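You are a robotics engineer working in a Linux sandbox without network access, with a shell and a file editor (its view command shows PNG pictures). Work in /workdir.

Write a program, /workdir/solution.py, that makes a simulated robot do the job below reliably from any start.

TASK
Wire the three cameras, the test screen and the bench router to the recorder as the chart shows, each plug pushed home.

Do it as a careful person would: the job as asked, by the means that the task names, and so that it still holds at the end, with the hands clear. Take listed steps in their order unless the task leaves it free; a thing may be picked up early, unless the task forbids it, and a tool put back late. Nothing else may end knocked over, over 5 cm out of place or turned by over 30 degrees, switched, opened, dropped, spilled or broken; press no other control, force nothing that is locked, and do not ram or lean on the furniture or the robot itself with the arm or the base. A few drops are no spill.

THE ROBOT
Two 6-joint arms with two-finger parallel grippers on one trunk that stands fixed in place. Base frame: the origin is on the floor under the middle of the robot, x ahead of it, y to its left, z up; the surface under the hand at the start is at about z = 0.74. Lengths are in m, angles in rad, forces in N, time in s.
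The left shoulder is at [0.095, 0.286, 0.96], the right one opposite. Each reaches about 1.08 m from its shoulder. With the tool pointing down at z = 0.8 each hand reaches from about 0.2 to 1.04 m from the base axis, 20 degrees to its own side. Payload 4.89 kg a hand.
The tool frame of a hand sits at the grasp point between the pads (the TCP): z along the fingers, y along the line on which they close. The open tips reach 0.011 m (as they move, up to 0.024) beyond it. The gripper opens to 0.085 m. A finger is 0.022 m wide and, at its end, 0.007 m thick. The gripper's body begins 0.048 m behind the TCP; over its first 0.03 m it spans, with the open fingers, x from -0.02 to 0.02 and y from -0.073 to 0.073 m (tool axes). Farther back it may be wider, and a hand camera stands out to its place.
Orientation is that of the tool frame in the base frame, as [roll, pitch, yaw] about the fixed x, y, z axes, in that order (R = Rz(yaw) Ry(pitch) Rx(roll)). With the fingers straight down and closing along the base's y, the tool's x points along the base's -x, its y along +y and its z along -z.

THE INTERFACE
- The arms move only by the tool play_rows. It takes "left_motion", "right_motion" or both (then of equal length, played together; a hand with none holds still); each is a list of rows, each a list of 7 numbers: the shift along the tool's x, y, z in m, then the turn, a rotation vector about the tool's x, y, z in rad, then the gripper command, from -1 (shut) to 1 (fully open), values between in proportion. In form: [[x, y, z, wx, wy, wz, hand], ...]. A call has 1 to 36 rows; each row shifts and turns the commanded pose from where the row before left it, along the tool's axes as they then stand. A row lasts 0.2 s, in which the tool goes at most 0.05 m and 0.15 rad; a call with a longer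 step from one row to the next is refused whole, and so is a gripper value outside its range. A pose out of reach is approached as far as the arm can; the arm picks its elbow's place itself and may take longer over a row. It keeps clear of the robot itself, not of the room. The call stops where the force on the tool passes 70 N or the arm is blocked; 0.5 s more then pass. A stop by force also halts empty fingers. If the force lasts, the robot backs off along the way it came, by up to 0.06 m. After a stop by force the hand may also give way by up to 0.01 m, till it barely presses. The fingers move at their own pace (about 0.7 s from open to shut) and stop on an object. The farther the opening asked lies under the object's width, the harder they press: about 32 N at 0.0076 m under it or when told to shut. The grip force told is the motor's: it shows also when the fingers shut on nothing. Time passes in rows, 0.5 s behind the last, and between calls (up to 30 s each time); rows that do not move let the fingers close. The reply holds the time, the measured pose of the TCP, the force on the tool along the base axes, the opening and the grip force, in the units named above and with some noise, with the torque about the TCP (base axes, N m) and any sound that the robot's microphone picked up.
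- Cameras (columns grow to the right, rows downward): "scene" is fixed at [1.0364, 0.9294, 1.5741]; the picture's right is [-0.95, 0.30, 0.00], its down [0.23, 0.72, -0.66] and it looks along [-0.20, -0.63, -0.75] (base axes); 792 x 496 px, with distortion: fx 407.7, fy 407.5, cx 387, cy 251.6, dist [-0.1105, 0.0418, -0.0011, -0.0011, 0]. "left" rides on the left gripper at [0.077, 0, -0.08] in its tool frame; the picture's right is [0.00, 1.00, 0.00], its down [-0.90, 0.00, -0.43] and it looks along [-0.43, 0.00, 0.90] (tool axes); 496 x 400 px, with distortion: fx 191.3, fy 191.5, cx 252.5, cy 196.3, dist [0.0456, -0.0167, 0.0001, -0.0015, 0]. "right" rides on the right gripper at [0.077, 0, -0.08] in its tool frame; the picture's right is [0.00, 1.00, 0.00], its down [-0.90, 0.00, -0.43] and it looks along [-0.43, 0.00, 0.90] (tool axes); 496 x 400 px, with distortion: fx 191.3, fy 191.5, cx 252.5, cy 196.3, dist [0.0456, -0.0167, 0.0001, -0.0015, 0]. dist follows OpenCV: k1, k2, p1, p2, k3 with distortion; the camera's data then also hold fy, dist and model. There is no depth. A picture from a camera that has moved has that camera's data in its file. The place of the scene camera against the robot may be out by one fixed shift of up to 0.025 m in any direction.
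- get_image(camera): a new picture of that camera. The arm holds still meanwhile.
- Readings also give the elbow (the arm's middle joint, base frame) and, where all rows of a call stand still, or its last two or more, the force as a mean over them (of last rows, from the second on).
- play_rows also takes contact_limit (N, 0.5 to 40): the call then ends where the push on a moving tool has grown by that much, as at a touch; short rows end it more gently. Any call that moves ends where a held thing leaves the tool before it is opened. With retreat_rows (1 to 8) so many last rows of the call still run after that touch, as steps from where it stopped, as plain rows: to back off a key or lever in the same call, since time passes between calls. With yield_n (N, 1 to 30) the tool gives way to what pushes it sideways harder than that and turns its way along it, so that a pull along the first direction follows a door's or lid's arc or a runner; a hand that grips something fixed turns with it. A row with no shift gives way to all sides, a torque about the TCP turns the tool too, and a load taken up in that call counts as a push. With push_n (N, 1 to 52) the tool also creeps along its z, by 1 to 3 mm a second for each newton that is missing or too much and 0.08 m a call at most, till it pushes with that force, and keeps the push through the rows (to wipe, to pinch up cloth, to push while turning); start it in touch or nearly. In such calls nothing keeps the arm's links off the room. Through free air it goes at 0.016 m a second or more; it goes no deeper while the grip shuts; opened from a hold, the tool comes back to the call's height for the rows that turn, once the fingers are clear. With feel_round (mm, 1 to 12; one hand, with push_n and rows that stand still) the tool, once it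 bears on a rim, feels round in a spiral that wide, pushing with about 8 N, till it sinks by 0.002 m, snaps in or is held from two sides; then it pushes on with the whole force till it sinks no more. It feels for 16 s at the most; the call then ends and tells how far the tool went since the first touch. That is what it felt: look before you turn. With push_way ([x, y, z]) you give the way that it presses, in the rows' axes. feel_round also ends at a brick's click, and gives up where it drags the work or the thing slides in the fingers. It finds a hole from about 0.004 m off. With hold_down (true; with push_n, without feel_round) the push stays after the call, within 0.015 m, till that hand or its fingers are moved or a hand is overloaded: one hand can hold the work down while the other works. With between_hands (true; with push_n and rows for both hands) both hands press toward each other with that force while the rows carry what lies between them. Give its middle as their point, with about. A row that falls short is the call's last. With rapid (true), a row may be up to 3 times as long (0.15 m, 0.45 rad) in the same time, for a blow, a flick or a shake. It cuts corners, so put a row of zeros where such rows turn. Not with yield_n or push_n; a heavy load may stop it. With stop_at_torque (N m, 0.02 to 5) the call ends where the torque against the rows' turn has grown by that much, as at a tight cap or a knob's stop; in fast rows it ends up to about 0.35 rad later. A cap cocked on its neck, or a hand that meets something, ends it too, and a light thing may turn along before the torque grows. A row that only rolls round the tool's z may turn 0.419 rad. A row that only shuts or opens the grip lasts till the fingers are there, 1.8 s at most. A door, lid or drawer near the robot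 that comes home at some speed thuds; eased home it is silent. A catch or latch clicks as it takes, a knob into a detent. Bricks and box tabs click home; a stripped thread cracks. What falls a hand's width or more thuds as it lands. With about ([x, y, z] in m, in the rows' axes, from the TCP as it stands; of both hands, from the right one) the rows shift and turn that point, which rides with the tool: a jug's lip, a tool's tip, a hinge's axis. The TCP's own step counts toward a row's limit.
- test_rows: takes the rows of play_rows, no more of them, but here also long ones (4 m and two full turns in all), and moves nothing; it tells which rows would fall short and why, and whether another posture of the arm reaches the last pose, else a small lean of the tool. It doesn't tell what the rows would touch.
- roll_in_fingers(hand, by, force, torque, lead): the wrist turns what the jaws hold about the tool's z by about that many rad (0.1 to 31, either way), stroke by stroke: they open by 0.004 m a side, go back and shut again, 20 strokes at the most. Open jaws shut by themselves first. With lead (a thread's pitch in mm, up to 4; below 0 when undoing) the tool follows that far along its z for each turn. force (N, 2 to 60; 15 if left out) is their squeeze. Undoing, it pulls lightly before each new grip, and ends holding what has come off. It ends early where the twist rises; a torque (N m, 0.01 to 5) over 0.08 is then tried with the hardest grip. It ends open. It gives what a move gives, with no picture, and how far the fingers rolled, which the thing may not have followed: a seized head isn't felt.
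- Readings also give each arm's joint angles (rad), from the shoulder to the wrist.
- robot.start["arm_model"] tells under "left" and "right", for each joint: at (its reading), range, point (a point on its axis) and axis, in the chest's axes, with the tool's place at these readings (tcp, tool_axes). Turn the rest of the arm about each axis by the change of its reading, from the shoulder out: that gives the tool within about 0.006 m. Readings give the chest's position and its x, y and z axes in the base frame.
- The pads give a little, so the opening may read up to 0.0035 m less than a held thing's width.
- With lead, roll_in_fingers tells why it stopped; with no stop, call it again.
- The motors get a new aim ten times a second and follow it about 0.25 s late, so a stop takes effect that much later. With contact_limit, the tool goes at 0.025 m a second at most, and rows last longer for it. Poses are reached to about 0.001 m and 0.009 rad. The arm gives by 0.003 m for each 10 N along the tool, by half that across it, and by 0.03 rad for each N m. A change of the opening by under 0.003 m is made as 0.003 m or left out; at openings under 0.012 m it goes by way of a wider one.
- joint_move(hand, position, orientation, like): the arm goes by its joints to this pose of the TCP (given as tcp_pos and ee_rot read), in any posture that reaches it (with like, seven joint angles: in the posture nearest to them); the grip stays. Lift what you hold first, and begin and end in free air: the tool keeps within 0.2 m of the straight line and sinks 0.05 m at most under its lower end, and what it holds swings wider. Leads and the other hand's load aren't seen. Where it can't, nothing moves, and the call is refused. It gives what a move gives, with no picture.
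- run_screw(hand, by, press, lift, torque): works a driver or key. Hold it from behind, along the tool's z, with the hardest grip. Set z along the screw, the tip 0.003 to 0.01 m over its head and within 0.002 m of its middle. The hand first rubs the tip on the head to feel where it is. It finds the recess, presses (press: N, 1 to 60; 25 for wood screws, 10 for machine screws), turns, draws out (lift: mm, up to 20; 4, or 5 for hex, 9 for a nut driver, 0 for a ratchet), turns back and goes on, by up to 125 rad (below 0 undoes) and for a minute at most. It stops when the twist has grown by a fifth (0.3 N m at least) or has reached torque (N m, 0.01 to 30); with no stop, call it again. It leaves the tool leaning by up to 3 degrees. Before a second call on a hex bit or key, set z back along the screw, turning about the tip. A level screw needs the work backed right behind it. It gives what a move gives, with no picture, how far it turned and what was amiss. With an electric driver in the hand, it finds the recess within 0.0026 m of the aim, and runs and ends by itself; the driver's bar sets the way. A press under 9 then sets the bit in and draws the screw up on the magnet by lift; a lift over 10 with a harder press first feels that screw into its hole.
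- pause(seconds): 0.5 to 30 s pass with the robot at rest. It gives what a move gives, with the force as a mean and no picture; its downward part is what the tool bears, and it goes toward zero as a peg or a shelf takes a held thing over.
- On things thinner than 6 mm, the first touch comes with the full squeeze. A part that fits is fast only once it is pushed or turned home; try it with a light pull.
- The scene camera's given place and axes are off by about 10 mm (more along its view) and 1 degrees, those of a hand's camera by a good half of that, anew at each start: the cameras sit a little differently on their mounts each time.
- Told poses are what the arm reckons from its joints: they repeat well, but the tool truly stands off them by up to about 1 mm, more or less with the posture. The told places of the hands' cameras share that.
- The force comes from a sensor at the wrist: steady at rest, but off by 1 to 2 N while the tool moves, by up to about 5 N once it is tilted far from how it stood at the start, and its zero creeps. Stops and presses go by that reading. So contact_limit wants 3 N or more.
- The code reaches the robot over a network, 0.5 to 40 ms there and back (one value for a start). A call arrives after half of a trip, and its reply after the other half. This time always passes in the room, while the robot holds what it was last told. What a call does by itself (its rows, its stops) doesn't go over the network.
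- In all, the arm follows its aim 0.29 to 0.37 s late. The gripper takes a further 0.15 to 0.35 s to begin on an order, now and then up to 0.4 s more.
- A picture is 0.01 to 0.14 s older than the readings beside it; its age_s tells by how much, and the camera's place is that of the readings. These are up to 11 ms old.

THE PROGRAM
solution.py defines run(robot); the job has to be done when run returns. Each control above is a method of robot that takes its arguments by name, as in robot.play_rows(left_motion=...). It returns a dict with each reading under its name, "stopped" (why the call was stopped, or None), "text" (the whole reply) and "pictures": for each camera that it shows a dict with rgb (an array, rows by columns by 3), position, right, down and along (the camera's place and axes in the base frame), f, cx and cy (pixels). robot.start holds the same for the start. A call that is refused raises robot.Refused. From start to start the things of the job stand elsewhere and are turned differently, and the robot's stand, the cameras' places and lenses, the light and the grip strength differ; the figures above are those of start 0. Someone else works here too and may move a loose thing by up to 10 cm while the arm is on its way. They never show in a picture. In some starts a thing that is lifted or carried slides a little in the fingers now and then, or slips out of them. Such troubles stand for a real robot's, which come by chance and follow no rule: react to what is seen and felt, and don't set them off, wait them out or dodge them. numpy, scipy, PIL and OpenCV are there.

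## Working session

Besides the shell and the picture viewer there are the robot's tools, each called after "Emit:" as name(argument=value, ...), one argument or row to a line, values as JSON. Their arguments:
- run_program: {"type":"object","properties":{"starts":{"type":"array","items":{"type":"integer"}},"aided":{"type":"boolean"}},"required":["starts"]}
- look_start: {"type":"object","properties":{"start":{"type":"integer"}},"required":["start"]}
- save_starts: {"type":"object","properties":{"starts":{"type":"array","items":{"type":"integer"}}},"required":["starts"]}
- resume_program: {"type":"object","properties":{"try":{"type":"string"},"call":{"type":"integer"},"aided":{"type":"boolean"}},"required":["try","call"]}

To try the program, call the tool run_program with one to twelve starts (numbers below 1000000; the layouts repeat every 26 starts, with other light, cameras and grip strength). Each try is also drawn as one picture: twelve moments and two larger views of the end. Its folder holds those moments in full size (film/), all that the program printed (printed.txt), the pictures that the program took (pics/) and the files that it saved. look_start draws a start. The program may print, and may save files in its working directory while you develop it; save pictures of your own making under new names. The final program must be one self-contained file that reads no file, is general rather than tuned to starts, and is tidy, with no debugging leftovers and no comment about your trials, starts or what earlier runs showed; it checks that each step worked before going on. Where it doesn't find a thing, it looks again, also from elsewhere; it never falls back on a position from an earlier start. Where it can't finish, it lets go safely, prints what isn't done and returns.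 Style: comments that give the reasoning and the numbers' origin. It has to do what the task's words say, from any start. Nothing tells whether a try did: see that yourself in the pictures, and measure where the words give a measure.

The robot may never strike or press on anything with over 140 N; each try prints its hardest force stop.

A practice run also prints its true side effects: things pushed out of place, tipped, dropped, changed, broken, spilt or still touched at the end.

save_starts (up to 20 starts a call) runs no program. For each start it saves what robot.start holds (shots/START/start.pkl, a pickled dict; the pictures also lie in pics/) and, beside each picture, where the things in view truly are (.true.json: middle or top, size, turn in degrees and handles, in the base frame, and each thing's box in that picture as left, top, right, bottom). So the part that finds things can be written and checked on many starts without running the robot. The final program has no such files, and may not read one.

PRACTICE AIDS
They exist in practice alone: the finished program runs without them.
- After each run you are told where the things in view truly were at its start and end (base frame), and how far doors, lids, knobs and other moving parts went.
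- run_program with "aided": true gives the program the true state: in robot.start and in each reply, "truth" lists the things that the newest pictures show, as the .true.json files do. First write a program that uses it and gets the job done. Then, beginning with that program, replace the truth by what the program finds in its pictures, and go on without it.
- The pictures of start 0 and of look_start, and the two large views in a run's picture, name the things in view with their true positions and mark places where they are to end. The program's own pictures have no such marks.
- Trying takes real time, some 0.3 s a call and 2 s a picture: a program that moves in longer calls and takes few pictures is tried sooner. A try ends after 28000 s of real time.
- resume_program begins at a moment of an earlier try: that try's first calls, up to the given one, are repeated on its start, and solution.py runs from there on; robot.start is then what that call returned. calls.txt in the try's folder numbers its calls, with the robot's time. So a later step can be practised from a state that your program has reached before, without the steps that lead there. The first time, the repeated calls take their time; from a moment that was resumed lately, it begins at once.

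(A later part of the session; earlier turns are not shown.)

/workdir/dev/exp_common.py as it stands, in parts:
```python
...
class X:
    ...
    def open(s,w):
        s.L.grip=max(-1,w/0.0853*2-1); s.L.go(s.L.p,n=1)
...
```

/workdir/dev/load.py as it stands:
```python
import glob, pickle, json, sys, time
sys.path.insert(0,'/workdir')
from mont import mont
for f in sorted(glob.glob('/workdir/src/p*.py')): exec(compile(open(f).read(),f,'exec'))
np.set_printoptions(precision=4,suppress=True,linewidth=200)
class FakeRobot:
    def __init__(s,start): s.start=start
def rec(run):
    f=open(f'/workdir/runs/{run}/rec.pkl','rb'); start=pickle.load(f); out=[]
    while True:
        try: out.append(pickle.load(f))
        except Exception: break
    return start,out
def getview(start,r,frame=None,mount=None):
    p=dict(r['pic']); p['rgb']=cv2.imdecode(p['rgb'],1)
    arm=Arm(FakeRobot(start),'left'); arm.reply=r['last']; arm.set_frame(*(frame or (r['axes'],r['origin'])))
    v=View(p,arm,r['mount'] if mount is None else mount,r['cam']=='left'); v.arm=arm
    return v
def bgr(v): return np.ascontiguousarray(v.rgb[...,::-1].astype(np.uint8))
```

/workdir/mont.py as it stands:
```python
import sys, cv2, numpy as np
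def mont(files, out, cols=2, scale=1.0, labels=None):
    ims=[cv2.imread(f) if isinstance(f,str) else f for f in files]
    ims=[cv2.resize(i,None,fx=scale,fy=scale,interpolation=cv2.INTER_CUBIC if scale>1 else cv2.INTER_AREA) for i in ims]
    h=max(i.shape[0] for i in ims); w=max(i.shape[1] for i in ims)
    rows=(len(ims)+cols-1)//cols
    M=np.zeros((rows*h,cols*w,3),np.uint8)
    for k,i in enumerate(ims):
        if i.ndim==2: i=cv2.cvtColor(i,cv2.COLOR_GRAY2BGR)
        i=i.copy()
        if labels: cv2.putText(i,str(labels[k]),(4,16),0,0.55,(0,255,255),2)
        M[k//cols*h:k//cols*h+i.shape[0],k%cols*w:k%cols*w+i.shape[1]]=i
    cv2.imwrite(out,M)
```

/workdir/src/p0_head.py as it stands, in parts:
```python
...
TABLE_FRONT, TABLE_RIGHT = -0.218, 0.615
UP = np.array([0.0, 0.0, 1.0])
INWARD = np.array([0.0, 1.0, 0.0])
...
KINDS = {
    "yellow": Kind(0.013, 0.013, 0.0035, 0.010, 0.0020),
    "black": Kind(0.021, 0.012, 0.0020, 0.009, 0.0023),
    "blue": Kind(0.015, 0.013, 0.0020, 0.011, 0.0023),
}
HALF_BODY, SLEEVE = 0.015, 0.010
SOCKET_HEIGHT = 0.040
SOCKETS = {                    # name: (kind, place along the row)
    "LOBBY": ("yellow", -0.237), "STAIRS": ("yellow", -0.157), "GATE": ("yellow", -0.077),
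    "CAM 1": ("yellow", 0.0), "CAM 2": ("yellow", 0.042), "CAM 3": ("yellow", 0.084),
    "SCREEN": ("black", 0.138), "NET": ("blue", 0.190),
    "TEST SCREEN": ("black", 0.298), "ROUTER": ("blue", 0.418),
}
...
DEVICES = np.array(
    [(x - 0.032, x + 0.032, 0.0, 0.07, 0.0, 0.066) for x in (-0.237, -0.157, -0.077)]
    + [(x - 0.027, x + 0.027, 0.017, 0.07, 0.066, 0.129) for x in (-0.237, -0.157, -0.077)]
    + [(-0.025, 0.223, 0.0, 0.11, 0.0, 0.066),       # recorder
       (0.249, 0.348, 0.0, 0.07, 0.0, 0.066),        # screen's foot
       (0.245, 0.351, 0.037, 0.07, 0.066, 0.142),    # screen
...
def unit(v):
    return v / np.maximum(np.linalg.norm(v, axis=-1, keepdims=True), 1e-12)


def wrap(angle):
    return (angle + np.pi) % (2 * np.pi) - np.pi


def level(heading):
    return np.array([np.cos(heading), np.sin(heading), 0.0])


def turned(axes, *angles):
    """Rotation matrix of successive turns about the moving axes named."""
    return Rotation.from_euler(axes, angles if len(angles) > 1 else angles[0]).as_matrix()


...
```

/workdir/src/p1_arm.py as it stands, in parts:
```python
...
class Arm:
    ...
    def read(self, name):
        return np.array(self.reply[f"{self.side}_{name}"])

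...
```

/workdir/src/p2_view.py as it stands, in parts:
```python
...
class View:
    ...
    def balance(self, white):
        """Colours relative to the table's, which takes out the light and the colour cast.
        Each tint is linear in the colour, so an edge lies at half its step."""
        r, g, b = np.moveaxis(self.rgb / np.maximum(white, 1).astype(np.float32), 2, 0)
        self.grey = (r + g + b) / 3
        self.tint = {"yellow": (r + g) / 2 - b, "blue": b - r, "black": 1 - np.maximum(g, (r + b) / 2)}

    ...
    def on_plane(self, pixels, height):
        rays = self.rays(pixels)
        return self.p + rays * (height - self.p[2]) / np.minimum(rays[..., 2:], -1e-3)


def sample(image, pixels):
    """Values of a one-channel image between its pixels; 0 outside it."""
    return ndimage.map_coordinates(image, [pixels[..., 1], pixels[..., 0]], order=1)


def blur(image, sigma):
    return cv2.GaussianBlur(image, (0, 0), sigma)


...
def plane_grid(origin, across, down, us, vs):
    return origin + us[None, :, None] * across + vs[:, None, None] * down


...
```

```bash
cd /workdir; cat > src/p4_leads.py <<'E'
# -------------------------------------------------------------------- finding the leads

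class Plug(namedtuple("Plug", "kind p heading pitch roll", defaults=(0.0, 0.0))):
    """A plug by the middle of its body; pitch is positive with the nose down."""

    @property
    def R(self):
        return turned("ZYX", self.heading, self.pitch, self.roll)

    def along(self, x):
        return self.p + np.multiply.outer(x, self.R[:, 0])

    @property
    def tail(self):
        return self.along(-HALF_BODY - SLEEVE)


def read_colours(view):
    """Give the view, for each kind, how much every pixel looks like such a lead (share)
    and whether it can tell (telling): black shows only against the bare table."""
    rows, cols = view.grey.shape
    u, v = np.meshgrid(np.arange(0, cols, 2) + 0.5, np.arange(0, rows, 2) + 0.5)
    x, y, _ = np.moveaxis(cv2.resize(view.on_plane(np.stack([u, v], -1), 0.0), (cols, rows)), 2, 0)
    bare = (y > TABLE_FRONT + 0.004) & (y < -0.004) & (x > -0.7) & (x < TABLE_RIGHT - 0.004) & (view.clear > 0)
    for middle in DEVICES[(DEVICES[:, 2] == 0), :2].mean(1):       # each device's steel foot
        bare &= (abs(x - middle) > 0.013) | (y < -0.023)
    if bare.sum() > 2000:
        view.balance(np.median(view.rgb[bare], 0))
    r, g, b = np.moveaxis(blur(view.colour, 0.6), 2, 0)
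    ramp = lambda value, low, high: np.clip((value - low) / (high - low), 0, 1)
    yellow = ramp((np.minimum(r, 1.2 * g) - b) / (r + 0.2), 0.10, 0.40)
    blue = ramp((b - r) / (b + 0.2), 0.08, 0.33)
    light = np.maximum(np.maximum(r, g), b)
    behind = blur(cv2.morphologyEx(blur(light, 1), cv2.MORPH_CLOSE, np.ones((45, 45))), 2)
    black = ramp(1 - light / np.clip(behind, 0.3, 1.0), 0.25, 0.55) * (1 - np.maximum(yellow, blue))
    view.share = {"yellow": yellow, "blue": blue, "black": black}
    view.telling = {"yellow": view.clear, "blue": view.clear, "black": bare.astype(np.float32)}
    return view


class Space:
    """The space over the strip in 2 mm cells. A cell is filled with a colour as far as
    all the views that see it show that colour there."""
    CELL = 0.002
    CORNER = np.array([-0.56, -0.25, 0.0])
    SHAPE = (600, 126, 45)

    def __init__(self, views):
        nx, ny, nz = self.SHAPE
        self.filled = {kind: np.zeros(self.SHAPE, np.float32) for kind in KINDS}
        self.seen = {kind: np.zeros(self.SHAPE, np.uint8) for kind in KINDS}
        # The projection is smooth: work it out for every sixth cell and interpolate.
        xs, ys = ((np.arange(-1, n // 6 + 1) * 6 + 2.5) * self.CELL for n in (nx, ny))
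        layers = [(view, np.dstack([(1 - view.share[k]) * view.telling[k] for k in KINDS]),
                   np.dstack([view.telling[k] for k in KINDS])) for view in views]
        for k in range(nz):
            grid = plane_grid(self.CORNER + k * self.CELL * UP, level(0), INWARD, xs, ys)
            doubt, weight, count = np.zeros((3, ny, nx, 3), np.float32)
            for view, unlike, telling in layers:
                sharp = np.clip((0.5 - np.linalg.norm(grid - view.p, axis=-1)) / 0.15, 0, 1)
                coarse = np.dstack([np.clip(view.pixels(grid), -999, 1999), sharp]).astype(np.float32)
                fine = cv2.resize(coarse, None, fx=6, fy=6)[6:-6, 6:-6]
                pixels, sharp = np.ascontiguousarray(fine[..., :2]), fine[..., 2:]
                tells = cv2.remap(telling, pixels, None, cv2.INTER_LINEAR) * sharp
                doubt += cv2.remap(unlike, pixels, None, cv2.INTER_LINEAR) ** 2 * sharp
                weight += tells
                count += tells > 0.3
            filled = (1 - np.sqrt(doubt / np.maximum(weight, 1e-3))) * (count > 0)
            for n, kind in enumerate(KINDS):
                self.filled[kind][:, :, k], self.seen[kind][:, :, k] = filled[..., n].T, count[..., n].T

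    def at(self, grid, points, order=1):
        return ndimage.map_coordinates(grid, np.moveaxis((points - self.CORNER) / self.CELL, -1, 0), order=order)


def outline(plug, view):
    """Points round the plug's body as the view sees it, in the plug's axes, with their
    outward directions in the picture: the hull of the corners, widened by the rounding."""
    kind = KINDS[plug.kind]
    half = np.array([HALF_BODY, kind.width / 2, kind.height / 2]) - kind.rounding
    corners = np.array(list(itertools.product((-1, 1), repeat=3))) * half
    R = plug.R
    eye = (view.p - plug.p) @ R
    hull = cv2.convexHull(view.pixels(plug.p + corners @ R.T).astype(np.float32), returnPoints=False).ravel()
    points, normals = [], []
    for a, b in zip(corners[hull], corners[np.roll(hull, 1)]):
        normal = unit(np.cross(b - a, a - eye))
        normal *= np.sign(normal @ a)
        line = np.linspace(a, b, int(np.linalg.norm(b - a) / 0.002) + 2) + kind.rounding * normal
        points.append(line)
        normals.append(np.tile(normal, (len(line), 1)))
    points, normals = np.vstack(points), np.vstack(normals)
    # Leave out where the sleeve, of the same colour, crosses the outline.
    sleeve = np.outer(-HALF_BODY - np.linspace(0.002, 0.016, 6), [1, 0, 0])
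    apart = np.linalg.norm(np.cross(unit(points - eye)[:, None], sleeve - eye), axis=-1).min(1)
    points, normals = points[apart > 0.0048], normals[apart > 0.0048]
    pixels = view.pixels(plug.p + points @ R.T)
    return points, pixels, unit(view.pixels(plug.p + (points + 0.001 * normals) @ R.T) - pixels)


def find_edges(plug, view, reach):
    """Where the plug's colour ends along each outward direction, within reach (m)."""
    points, pixels, outward = outline(plug, view)
    scale = view.K[0, 0] / max((plug.p - view.p) @ view.R[:, 2], 0.03)
    steps = np.arange(-int(2 * reach * scale) - 2, int(2 * reach * scale) + 3) / 2
    at = lambda offsets: pixels[:, None] + outward[:, None] * np.asarray(offsets)[..., None]
    tint = blur(view.tint[plug.kind], 0.6)
    drop = sample(tint, at(steps - 0.7)) - sample(tint, at(steps + 0.7))
    inside = sample(view.share[plug.kind], at(steps - 1.5))
    best = np.clip(np.argmax(drop * inside, 1), 1, len(steps) - 2)
    a, b, c = (drop[np.arange(len(best)), best + k] for k in (-1, 0, 1))
    offset = steps[best] + np.clip((a - c) / (4 * (a - 2 * b + c) - 1e-9), -0.5, 0.5)
    before, beyond = at(offset[:, None] - 1.5)[:, 0], at(offset[:, None] + 2)[:, 0]
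    tells = np.minimum(sample(view.telling[plug.kind], before), sample(view.telling[plug.kind], beyond)) > 0.5
    good = tells & (b > 0.09) & (b >= np.maximum(a, c)) & (sample(view.share[plug.kind], before) > 0.5)
    return points[good], at(offset[:, None])[good, 0], outward[good], tells.sum()


def fit_plug(plug, views, reaches=(0.005, 0.003, 0.002)):
    """Refine a plug's pose on its outlines. Returns it and the share of the outline that fits."""
    views = [view for view in views if np.linalg.norm(view.p - plug.p) < 0.45
             and sample(view.clear, view.pixels(plug.p[None]))[0] > 0.5]
    resting = KINDS[plug.kind].height / 2
    posed = lambda q: Plug(plug.kind, q[:3], *q[3:])
    for reach in reaches:
        edges = [(view, *find_edges(plug, view, reach)) for view in views]
        if sum(len(edge[1]) for edge in edges) < 15:
            return plug, 0.0
        start = np.r_[plug.p, plug[2:]]

        def misfit(q):
            R = posed(q).R
            parts = [((view.pixels(q[:3] + points @ R.T) - found) * outward).sum(1) / 0.5
                     for view, points, found, outward, _ in edges]
            # Where the views say little it lies level, and it is never in the table.
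            sunk = min(q[2] - resting - 0.012 * abs(q[4]), 0)
            return np.concatenate(parts + [(q - start)[:3] / 0.01, [q[4] / 0.1, q[5] / 0.1, sunk / 0.0003]])

        result = least_squares(misfit, start, loss="soft_l1", x_scale=[0.001] * 3 + [0.05] * 3, max_nfev=12)
        plug = posed(result.x)
    return plug, (abs(result.fun[:-6]) < 2).sum() / max(sum(edge[-1] for edge in edges), 1)


def find_plugs(space, views, kind):
    """The plugs of a kind: where the colour fills more space than any cord would."""
    solid = (space.filled[kind] > 0.6) & (space.seen[kind] >= 2)
    thick = ndimage.uniform_filter(solid.astype(np.float32), 5)
    labels, _ = ndimage.label(thick > 0.85)
    found = []
    for k, box in enumerate(ndimage.find_objects(labels)):
        cells = (np.argwhere(labels[box] == k + 1) + [s.start for s in box]) * space.CELL + space.CORNER
        for _ in range(3):                       # plugs that touch make one lump
            if len(cells) < 15:
                break
            plug, quality = fit_plug(rough_plug(space, kind, cells), views)
            if quality > 0.4:
                found.append((quality, nose_first(plug, space)))
            outside = abs((cells - plug.p) @ plug.R) - [HALF_BODY, KINDS[kind].width / 2, 0.02]
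            cells = cells[outside.max(1) > 0.002]
    plugs = []
    for quality, plug in sorted(found, key=lambda item: -item[0]):
        if all(np.linalg.norm(plug.p - other.p) > 0.011 for _, other in plugs):
            plugs.append((quality, plug))
    return plugs


def rough_plug(space, kind, cells):
    """The level pose, centred on one of the cells, that fills the body best and leaves
    the space round it empty."""
    size = KINDS[kind]
    half = size.width / 2
    core = np.array(list(itertools.product(np.linspace(-0.012, 0.012, 5), (0.0025 - half, half - 0.0025), (-0.003, 0.003))))
    shell = np.array([(x, y, 0.002) for x in (-0.01, 0, 0.01) for y in (-half - 0.004, half + 0.004)]
                     + [(x, y, 0.002) for x in (-0.019, 0.019) for y in (0.001 - half, half - 0.001)])
    cells = cells[::len(cells) // 400 + 1]
    headings = np.arange(0, np.pi, np.pi / 18)
    full = lambda points, h: space.at(space.filled[kind], cells[:, None] + points @ turned("Z", h).T).mean(1)
    score = np.array([full(core, h) - 0.5 * full(shell, h) - 3 * cells[:, 2] for h in headings])
    h, c = np.unravel_index(score.argmax(), score.shape)
    return Plug(kind, cells[c], headings[h])


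def nose_first(plug, space):
    """Turn the plug round if the sleeve shows at its front."""
    sleeve = np.array(list(itertools.product((0.019, 0.022, 0.024), (-0.002, 0, 0.002), (0, 0.002))))
    front, back = (space.at(space.filled[plug.kind], plug.p + sleeve * [s, 1, 1] @ plug.R.T).mean() for s in (1, -1))
    return plug if back >= front else Plug(plug.kind, plug.p, plug.heading + np.pi, -plug.pitch, -plug.roll)


CORD_LENGTH, CORD_STEP = 0.355, 0.005


def trace(space, plug, others):
    """Follow a plug's cord by a beam search for the smooth line, as long as a cord, that
    keeps to the colour. Returns (cost, points) for each other plug at which it can end,
    and under None for a cord that ends out of sight."""
    filled, seen = space.filled[plug.kind], space.seen[plug.kind]
    bends = np.array(list(itertools.product((-0.45, -0.24, -0.1, 0, 0.1, 0.24, 0.45), (-0.3, -0.12, 0, 0.12, 0.3))))
    points, angles, cost = plug.tail[None], np.array([[plug.heading + np.pi, plug.pitch]]), np.zeros(1)
    history, ends = [(points, None)], {}

    def path(index):
        line = []
        for layer, parents in reversed(history):
            line.append(layer[index])
            index = None if parents is None else parents[index]
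        return np.array(line[::-1])

    for n in range(1, int(CORD_LENGTH / CORD_STEP) + 9):
        parents = np.repeat(np.arange(len(cost)), len(bends))
        angles = (angles[:, None] + bends).reshape(-1, 2)
        heading, climb = angles.T
        way = np.c_[np.cos(heading) * np.cos(climb), np.sin(heading) * np.cos(climb), np.sin(climb)]
        points = points[parents] + CORD_STEP * way
        points[:, 2] = np.maximum(points[:, 2], 0.002)
        unlike = np.where(space.at(seen, points, 0) > 0, 1 - space.at(filled, points), 0.45)
        cost = (cost[:, None] + 3 * (bends ** 2).sum(1)).ravel() + 2 * unlike ** 2 + 2 * points[:, 2]
        order = np.argsort(cost)[:12000]
        cell = np.c_[points[order] / [0.002, 0.002, 0.002], heading[order] / 0.2, climb[order] / 0.3]
        _, first = np.unique(np.round(cell).astype(np.int64) @ (1000 ** np.arange(5)), return_index=True)
        order = order[np.sort(first)]
        # Keep only so many in each 12 mm block, lest one cord crowd out a crossing one.
        block = np.floor(points[order] / 0.012).astype(np.int64) @ (1000 ** np.arange(3))
        by_block = np.argsort(block, kind="stable")
        rank = np.arange(len(block)) - np.searchsorted(block[by_block], block[by_block])
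        keep = order[np.sort(by_block[rank < 25])][:500]
        points, angles, cost, way = points[keep], angles[keep], cost[keep], way[keep]
        history.append((points, parents[keep]))
        for key, other in others.items():
            gap = other.tail - points
            beyond = gap @ other.R[:, 0]
            total = (cost - 0.15 * n + (gap ** 2).sum(1) / 0.004 ** 2 + 6 * (1 - way @ other.R[:, 0])
                     + ((n * CORD_STEP + beyond - CORD_LENGTH) / 0.006) ** 2)
            best = total.argmin()
            if np.linalg.norm(gap[best]) < 0.012 and total[best] < ends.get(key, (np.inf,))[0]:
                ends[key] = total[best], path(best)
        if n == int(CORD_LENGTH / CORD_STEP):
            ends[None] = cost[0] - 0.15 * n + 15, path(0)
    return ends


E
python3 - <<'E'
s=open('/workdir/src/p2_view.py').read()
s=s.replace("""        r, g, b = np.moveaxis(self.rgb / np.maximum(white, 1).astype(np.float32), 2, 0)
""","""        self.colour = self.rgb / np.maximum(white, 1).astype(np.float32)
        r, g, b = np.moveaxis(self.colour, 2, 0)
""")
open('/workdir/src/p2_view.py','w').write(s)
E
cat >> dev/load.py <<'E'
def calframe(run):
    mount,Wd=pickle.load(open(f'/workdir/runs/{run}/cal.pkl','rb'))
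    xs=np.array([x for _,x in SOCKETS.values()]); c=np.polyfit(xs,Wd,1); ax=turned('Z',np.arctan2(c[0,1],c[0,0]))
    return (ax,Wd.mean(0)-ax@[xs.mean(),0,SOCKET_HEIGHT]),mount
def truthplugs(T,fr):
    out=[]
    for t in T:
        if 'plug' in t['name']:
            k=t['name'].split()[0]; h=np.radians(t['yaw']+90)-np.arctan2(fr[0][1,0],fr[0][0,0])
            c=np.array(t['centre']); c[2]=(c[2]+np.mean(t['foot_top_z']))/2
            out.append(Plug(k,(c-fr[1])@fr[0]-level(h)*(KINDS[k].nose-0.01)/2,h,np.radians(t['tilt']-90)))
    return out
def ortho(views,res=0.00075,z=0.004):
    g=plane_grid(z*UP,level(0),INWARD,np.arange(-0.48,0.65,res),np.arange(0.01,-0.24,-res))
    acc=np.zeros(g.shape[:2]+(3,));W=np.zeros(g.shape[:2])+1e-30
    for v in views:
        px=v.pixels(g).astype(np.float32); d=unit(v.p-g)
        w=cv2.remap(v.clear,px,None,cv2.INTER_NEAREST)*d[...,2]**40
        acc+=cv2.remap(v.colour,px,None,cv2.INTER_LINEAR)*w[...,None]; W+=w
    im=np.ascontiguousarray(np.clip(acc/W[...,None]*190,0,255).astype(np.uint8)[...,::-1])
    to=lambda P:np.round((np.asarray(P)[...,:2]-[-0.48,0.01])*[1,-1]/res*16).astype(np.int32)
    return im,to
def drawplug(im,to,p,col=(0,0,255)):
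    k=KINDS[p.kind];w=k.width/2
    P=p.p+np.array([(-.015,-w,0),(.015,-w,0),(.025,0,0),(.015,w,0),(-.015,w,0)])@p.R.T
    cv2.polylines(im,[to(P)],True,col,1,cv2.LINE_AA,4)
E
cat > dev/t_leads.py <<'E'
exec(open('dev/load.py').read())
ims=[];E=[]
for run in sorted(glob.glob('runs/006_*'),key=lambda r:int(r.split('start')[1])):
    run=run[5:]; start,R=rec(run); fr,mount=calframe(run); t=time.time()
    views=[read_colours(getview(start,r,fr,mount)) for r in R[2:8]]; t1=time.time()
    sp=Space(views); t2=time.time(); T=truthplugs(start['truth'],fr); im,to=ortho(views); print(run); tt=[0,0]
    for kind in KINDS:
        t3=time.time(); P=find_plugs(sp,views,kind); tt[0]+=time.time()-t3
        s=''
        for q,p in P:
            tr=min((x for x in T if x.kind==kind),key=lambda x:np.linalg.norm(x.p-p.p)); drawplug(im,to,p)
            e=np.r_[(p.p-tr.p)*1000,np.degrees(wrap(p.heading-tr.heading)),np.degrees(p.pitch-tr.pitch),np.degrees(p.roll)]
            s+=f' {q:.2f}'+(str(e.round()) if abs(e[:3]).max()>2.5 or abs(e[3:5]).max()>4 else '')
            if abs(e[:4]).max()<5: E.append(e)
        t3=time.time()
        for i,(q,p) in enumerate(P):
            ends=trace(sp,p,{j:o for j,(q,o) in enumerate(P) if j!=i})
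            o=sorted(ends,key=lambda k:ends[k][0]); c,line=ends[o[0]]
            s+=f' |{i}>{o[0]} {c:.0f}/{ends[o[min(1,len(o)-1)]][0]:.0f} L{(len(line)-1)*5}'
            cv2.polylines(im,[to(line)],False,[(255,0,255),(0,160,0),(255,255,0),(0,0,255),(255,0,0),(0,0,0)][min(i,9 if o[0] is None else o[0])%6],1,cv2.LINE_AA,4)
        tt[1]+=time.time()-t3
        print('  ',kind,s)
    ims.append(im)
print(t1-t,t2-t1,tt); print(np.mean(E,0),np.std(E,0))
mont(ims[:4],'v/a.png',1); mont(ims[4:8],'v/b.png',1); mont(ims[8:],'v/c.png',1)
E
python3 dev/t_leads.py
```

```text
006_start0
   yellow  0.99 0.95 0.95 0.92 0.92 0.68 |0>None 6/6 L355 |1>None 6/6 L355 |2>None 6/6 L355 |3>None 6/18 L355 |4>None 6/6 L355 |5>0 -7/6 L360
   black  1.00 0.78 |0>None 6/6 L355 |1>0 -7/6 L360
   blue  0.69 0.52[ -2.   1.   6.  -6.  13. -12.] |0>None 6/6 L355 |1>None 16/16 L355
006_start1
   yellow  0.90[-2.  0.  2. -3. -5. 21.] 0.89[ -3.   2.  -0.  -0.   2. -29.] 0.88 0.82 0.82[ -2.   1.   0.  -1.   4. -14.] 0.71[-2.  0.  1.  5.  6. 28.] 0.55[-15.   3.   0. 169.  -1.  35.] |0>6 3/3 L355 |1>6 1/7 L360 |2>None 12/12 L355 |3>None 7/7 L355 |4>6 3/4 L355 |5>None 7/7 L355 |6>0 9/16 L355
   black  0.96 0.74 |0>None 6/6 L355 |1>0 -4/6 L365
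   blue  0.60[-4.  1.  4. -5.  8. 55.] 0.50[  2.  -1.   3.  -1.  -2. -59.] |0>None 8/8 L355 |1>None 6/6 L355
006_start4
   yellow  0.87[ 3.  0. -0.  0.  0. 29.] 0.85 0.83 0.77[ 1.  1.  0.  1.  4. 21.] 0.73 0.63 |0>4 9/23 L360 |1>None 13/13 L355 |2>None 16/16 L355 |3>None 7/7 L355 |4>None 9/9 L355 |5>3 -3/9 L355
   black  0.86 0.62 |0>None 13/13 L355 |1>0 11/15 L365
   blue  0.65 0.64 |0>None 7/7 L355 |1>0 -5/9 L360
006_start5
   yellow  0.98 0.96 0.92 0.91 0.91 0.77[-0. -1.  2. -1.  8. -6.] 0.51[ 15.  -1.   6. 169. -18.  13.] |0>None 7/7 L355 |1>None 6/6 L355 |2>None 6/6 L355 |3>None 6/6 L355 |4>None 6/6 L355 |5>None 7/1326 L355 |6>None 9/2197 L355
   black  1.00 0.84 |0>None 6/6 L355 |1>None 6/57 L355
   blue  0.83[ -4.  -1.   1.  -1.  -0. -11.] 0.65[-1. -1.  1.  0. -4.  9.] |0>None 6/6 L355 |1>0 -8/6 L360
006_start8
   yellow  0.94 0.93 0.84 0.82 0.75 0.73 |0>None 14/14 L355 |1>None 8/8 L355 |2>None 6/6 L355 |3>None 6/6 L355 |4>None 6/6 L355 |5>2 -7/7 L355
   black  0.98 0.86 |0>None 6/6 L355 |1>0 -4/6 L365
   blue  0.66 0.64[  3.   2.  -0.  -1.   1. -13.] |0>None 11/11 L355 |1>None 20/20 L355
006_start10
   yellow  0.97[-0. -0.  2. -0. 15. 18.] 0.92 0.88 0.85 0.85 0.82[ 0.  0.  1.  3.  5. 14.] |0>4 -2/12 L360 |1>None 6/6 L355 |2>5 -3/6 L365 |3>None 7/7 L355 |4>None 9/9 L355 |5>None 6/6 L355
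   black  0.98 0.80 |0>None 6/6 L355 |1>0 1/6 L370
   blue  0.83 0.45[  3.  -2.   1. -12.  11.  33.] |0>None 8/8 L355 |1>None 10/10 L355
006_start13
   yellow  0.95 0.91 0.82 0.73 0.64 0.62 |0>4 -1/10 L365 |1>None 6/6 L355 |2>5 -6/7 L360 |3>None 6/6 L355 |4>None 7/7 L355 |5>None 6/6 L355
   black  0.80 0.79 |0>None 7/7 L355 |1>None 8/8 L355
   blue  0.81 0.60 |0>None 12/12 L355 |1>None 7/7 L355
006_start14
   yellow  0.99 0.93 0.90[-1.  1.  1.  0.  4.  6.] 0.90 0.89 0.89 |0>None 6/6 L355 |1>None 6/6 L355 |2>1 -8/6 L355 |3>None 6/6 L355 |4>None 7/16 L355 |5>3 -2/6 L350
   black  0.94 0.87 |0>None 6/6 L355 |1>None 6/6 L355
   blue  0.83 0.72 |0>None 6/6 L355 |1>0 -8/6 L360
006_start16
   yellow  0.97[-0. -1.  1. -2.  7. -6.] 0.95 0.92 0.87 0.82 0.54[ -74.  116.   33. -162.    5.    1.] |0>None 8/8 L355 |1>None 9/9 L355 |2>None 7/7 L355 |3>1 -5/7 L355 |4>None 6/6 L355 |5>None 34/34 L355
   black  0.86 0.82 |0>None 6/6 L355 |1>None 7/7 L355
   blue  0.67 0.63 |0>None 6/30 L355 |1>None 6/6 L355
006_start19
   yellow  0.91 0.89 0.82[-1. -0.  1.  4.  4. 19.] 0.67 0.66[  3.   1.   2.   1.  -3. -26.] 0.65 |0>None 8/8 L355 |1>None 9/9 L355 |2>None 6/6 L355 |3>5 -7/7 L360 |4>2 -8/6 L360 |5>None 6/6 L355
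   black  0.88 0.44[ 1. -0. -0.  0. -6. 10.] |0>None 6/6 L355 |1>None 15/15 L355
   blue  0.82 0.70 |0>1 -7/6 L365 |1>0 -7/6 L360
006_start24
   yellow  0.99 0.94 0.87 0.86 0.84 0.71 |0>5 -6/7 L360 |1>None 6/6 L355 |2>None 7/7 L355 |3>None 7/7 L355 |4>None 6/6 L355 |5>0 -6/7 L360
   black  0.99 0.68[-128.   32.    3.    8.    0.    7.] |0>1 2/6 L360 |1>None 18/18 L355
   blue  0.85 0.77 |0>None 6/6 L355 |1>None 6/6 L355
006_start25
   yellow  0.97 0.96 0.96 0.89 0.83 0.75 0.61[ 88.   1.  -1. 163.   0.  -7.] 0.55[  18.    5.    3. -173.  -13.   21.] |0>3 -5/8 L360 |1>4 -5/8 L360 |2>6 -2/-1 L360 |3>None 7/7 L355 |4>6 -2/-2 L355 |5>4 -5/5 L355 |6>4 1/8 L355 |7>6 -5/-1 L360
   black  0.80 |0>None 6/6 L355
   blue  0.81[-3.  1.  1. -1.  3. -4.] 0.76 |0>1 2/6 L355 |1>0 -8/6 L360
0.2686171531677246 1.0229077339172363 [0.8526194095611572, 4.105475425720215]
[-0.0628  0.2625  0.6262  0.0553  1.0411  2.0985] [ 1.2661  0.8762  0.6111  1.2365  2.4203 15.4531]
```

```bash
cd /workdir && ls -la . src dev runs | head -120
```

```text
.:
total 68
drwxr-xr-x  9 agent agent  4096 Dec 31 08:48 .
drwxr-xr-x 22 root  root   4096 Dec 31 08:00 ..
drwxr-xr-x  2 agent agent  4096 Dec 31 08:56 dev
-rw-r--r--  1 agent agent   696 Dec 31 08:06 mont.py
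drwxr-xr-x  2 agent agent  4096 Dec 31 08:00 pics
drwxr-xr-x 18 agent agent  4096 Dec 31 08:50 runs
drwxr-xr-x 28 agent agent  4096 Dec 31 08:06 shots
-rw-r--r--  1 agent agent 23631 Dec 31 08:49 solution.py
drwxr-xr-x  2 agent agent  4096 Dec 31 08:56 src
drwxr-xr-x  3 agent agent  4096 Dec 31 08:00 start0
drwxr-xr-x  2 agent agent  4096 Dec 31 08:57 v

dev:
total 60
drwxr-xr-x 2 agent agent 4096 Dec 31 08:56 .
drwxr-xr-x 9 agent agent 4096 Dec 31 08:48 ..
-rw-r--r-- 1 agent agent 1547 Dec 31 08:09 base0.py
-rw-r--r-- 1 agent agent 4171 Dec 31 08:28 cal0.py
-rw-r--r-- 1 agent agent 3464 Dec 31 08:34 exp_common.py
-rw-r--r-- 1 agent agent 1099 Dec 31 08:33 face0.py
-rw-r--r-- 1 agent agent 1442 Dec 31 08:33 geo1.py
-rw-r--r-- 1 agent agent 1434 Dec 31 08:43 geo2.py
-rw-r--r-- 1 agent agent 1070 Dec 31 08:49 hooks.py
-rw-r--r-- 1 agent agent 2349 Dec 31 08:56 load.py
-rw-r--r-- 1 agent agent  169 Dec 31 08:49 main_collect.py
-rw-r--r-- 1 agent agent  857 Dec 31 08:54 t_cal.py
-rw-r--r-- 1 agent agent 1574 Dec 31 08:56 t_leads.py
-rw-r--r-- 1 agent agent  669 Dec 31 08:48 t_strip.py

runs:
total 72
drwxr-xr-x 18 agent agent 4096 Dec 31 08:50 .
drwxr-xr-x  9 agent agent 4096 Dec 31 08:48 ..
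drwxr-xr-x  4 agent agent 4096 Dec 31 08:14 003_start0
drwxr-xr-x  4 agent agent 4096 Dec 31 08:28 004_start0
drwxr-xr-x  4 agent agent 4096 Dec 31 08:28 004_start7
drwxr-xr-x  4 agent agent 4096 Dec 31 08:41 005_start0
drwxr-xr-x  4 agent agent 4096 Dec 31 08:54 006_start0
drwxr-xr-x  4 agent agent 4096 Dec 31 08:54 006_start1
drwxr-xr-x  4 agent agent 4096 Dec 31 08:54 006_start10
drwxr-xr-x  4 agent agent 4096 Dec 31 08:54 006_start13
drwxr-xr-x  4 agent agent 4096 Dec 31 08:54 006_start14
drwxr-xr-x  4 agent agent 4096 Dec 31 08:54 006_start16
drwxr-xr-x  4 agent agent 4096 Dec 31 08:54 006_start19
drwxr-xr-x  4 agent agent 4096 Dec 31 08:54 006_start24
drwxr-xr-x  4 agent agent 4096 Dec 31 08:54 006_start25
drwxr-xr-x  4 agent agent 4096 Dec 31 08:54 006_start4
drwxr-xr-x  4 agent agent 4096 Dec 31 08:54 006_start5
drwxr-xr-x  4 agent agent 4096 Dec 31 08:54 006_start8

src:
total 56
drwxr-xr-x 2 agent agent  4096 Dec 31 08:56 .
drwxr-xr-x 9 agent agent  4096 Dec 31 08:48 ..
-rw-r--r-- 1 agent agent  3229 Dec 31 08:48 p0_head.py
-rw-r--r-- 1 agent agent  5775 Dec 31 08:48 p1_arm.py
-rw-r--r-- 1 agent agent  4203 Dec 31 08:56 p2_view.py
-rw-r--r-- 1 agent agent  6348 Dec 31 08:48 p3_bench.py
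-rw-r--r-- 1 agent agent 13330 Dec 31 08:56 p4_leads.py
-rw-r--r-- 1 agent agent  2871 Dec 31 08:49 p7_job.py
```

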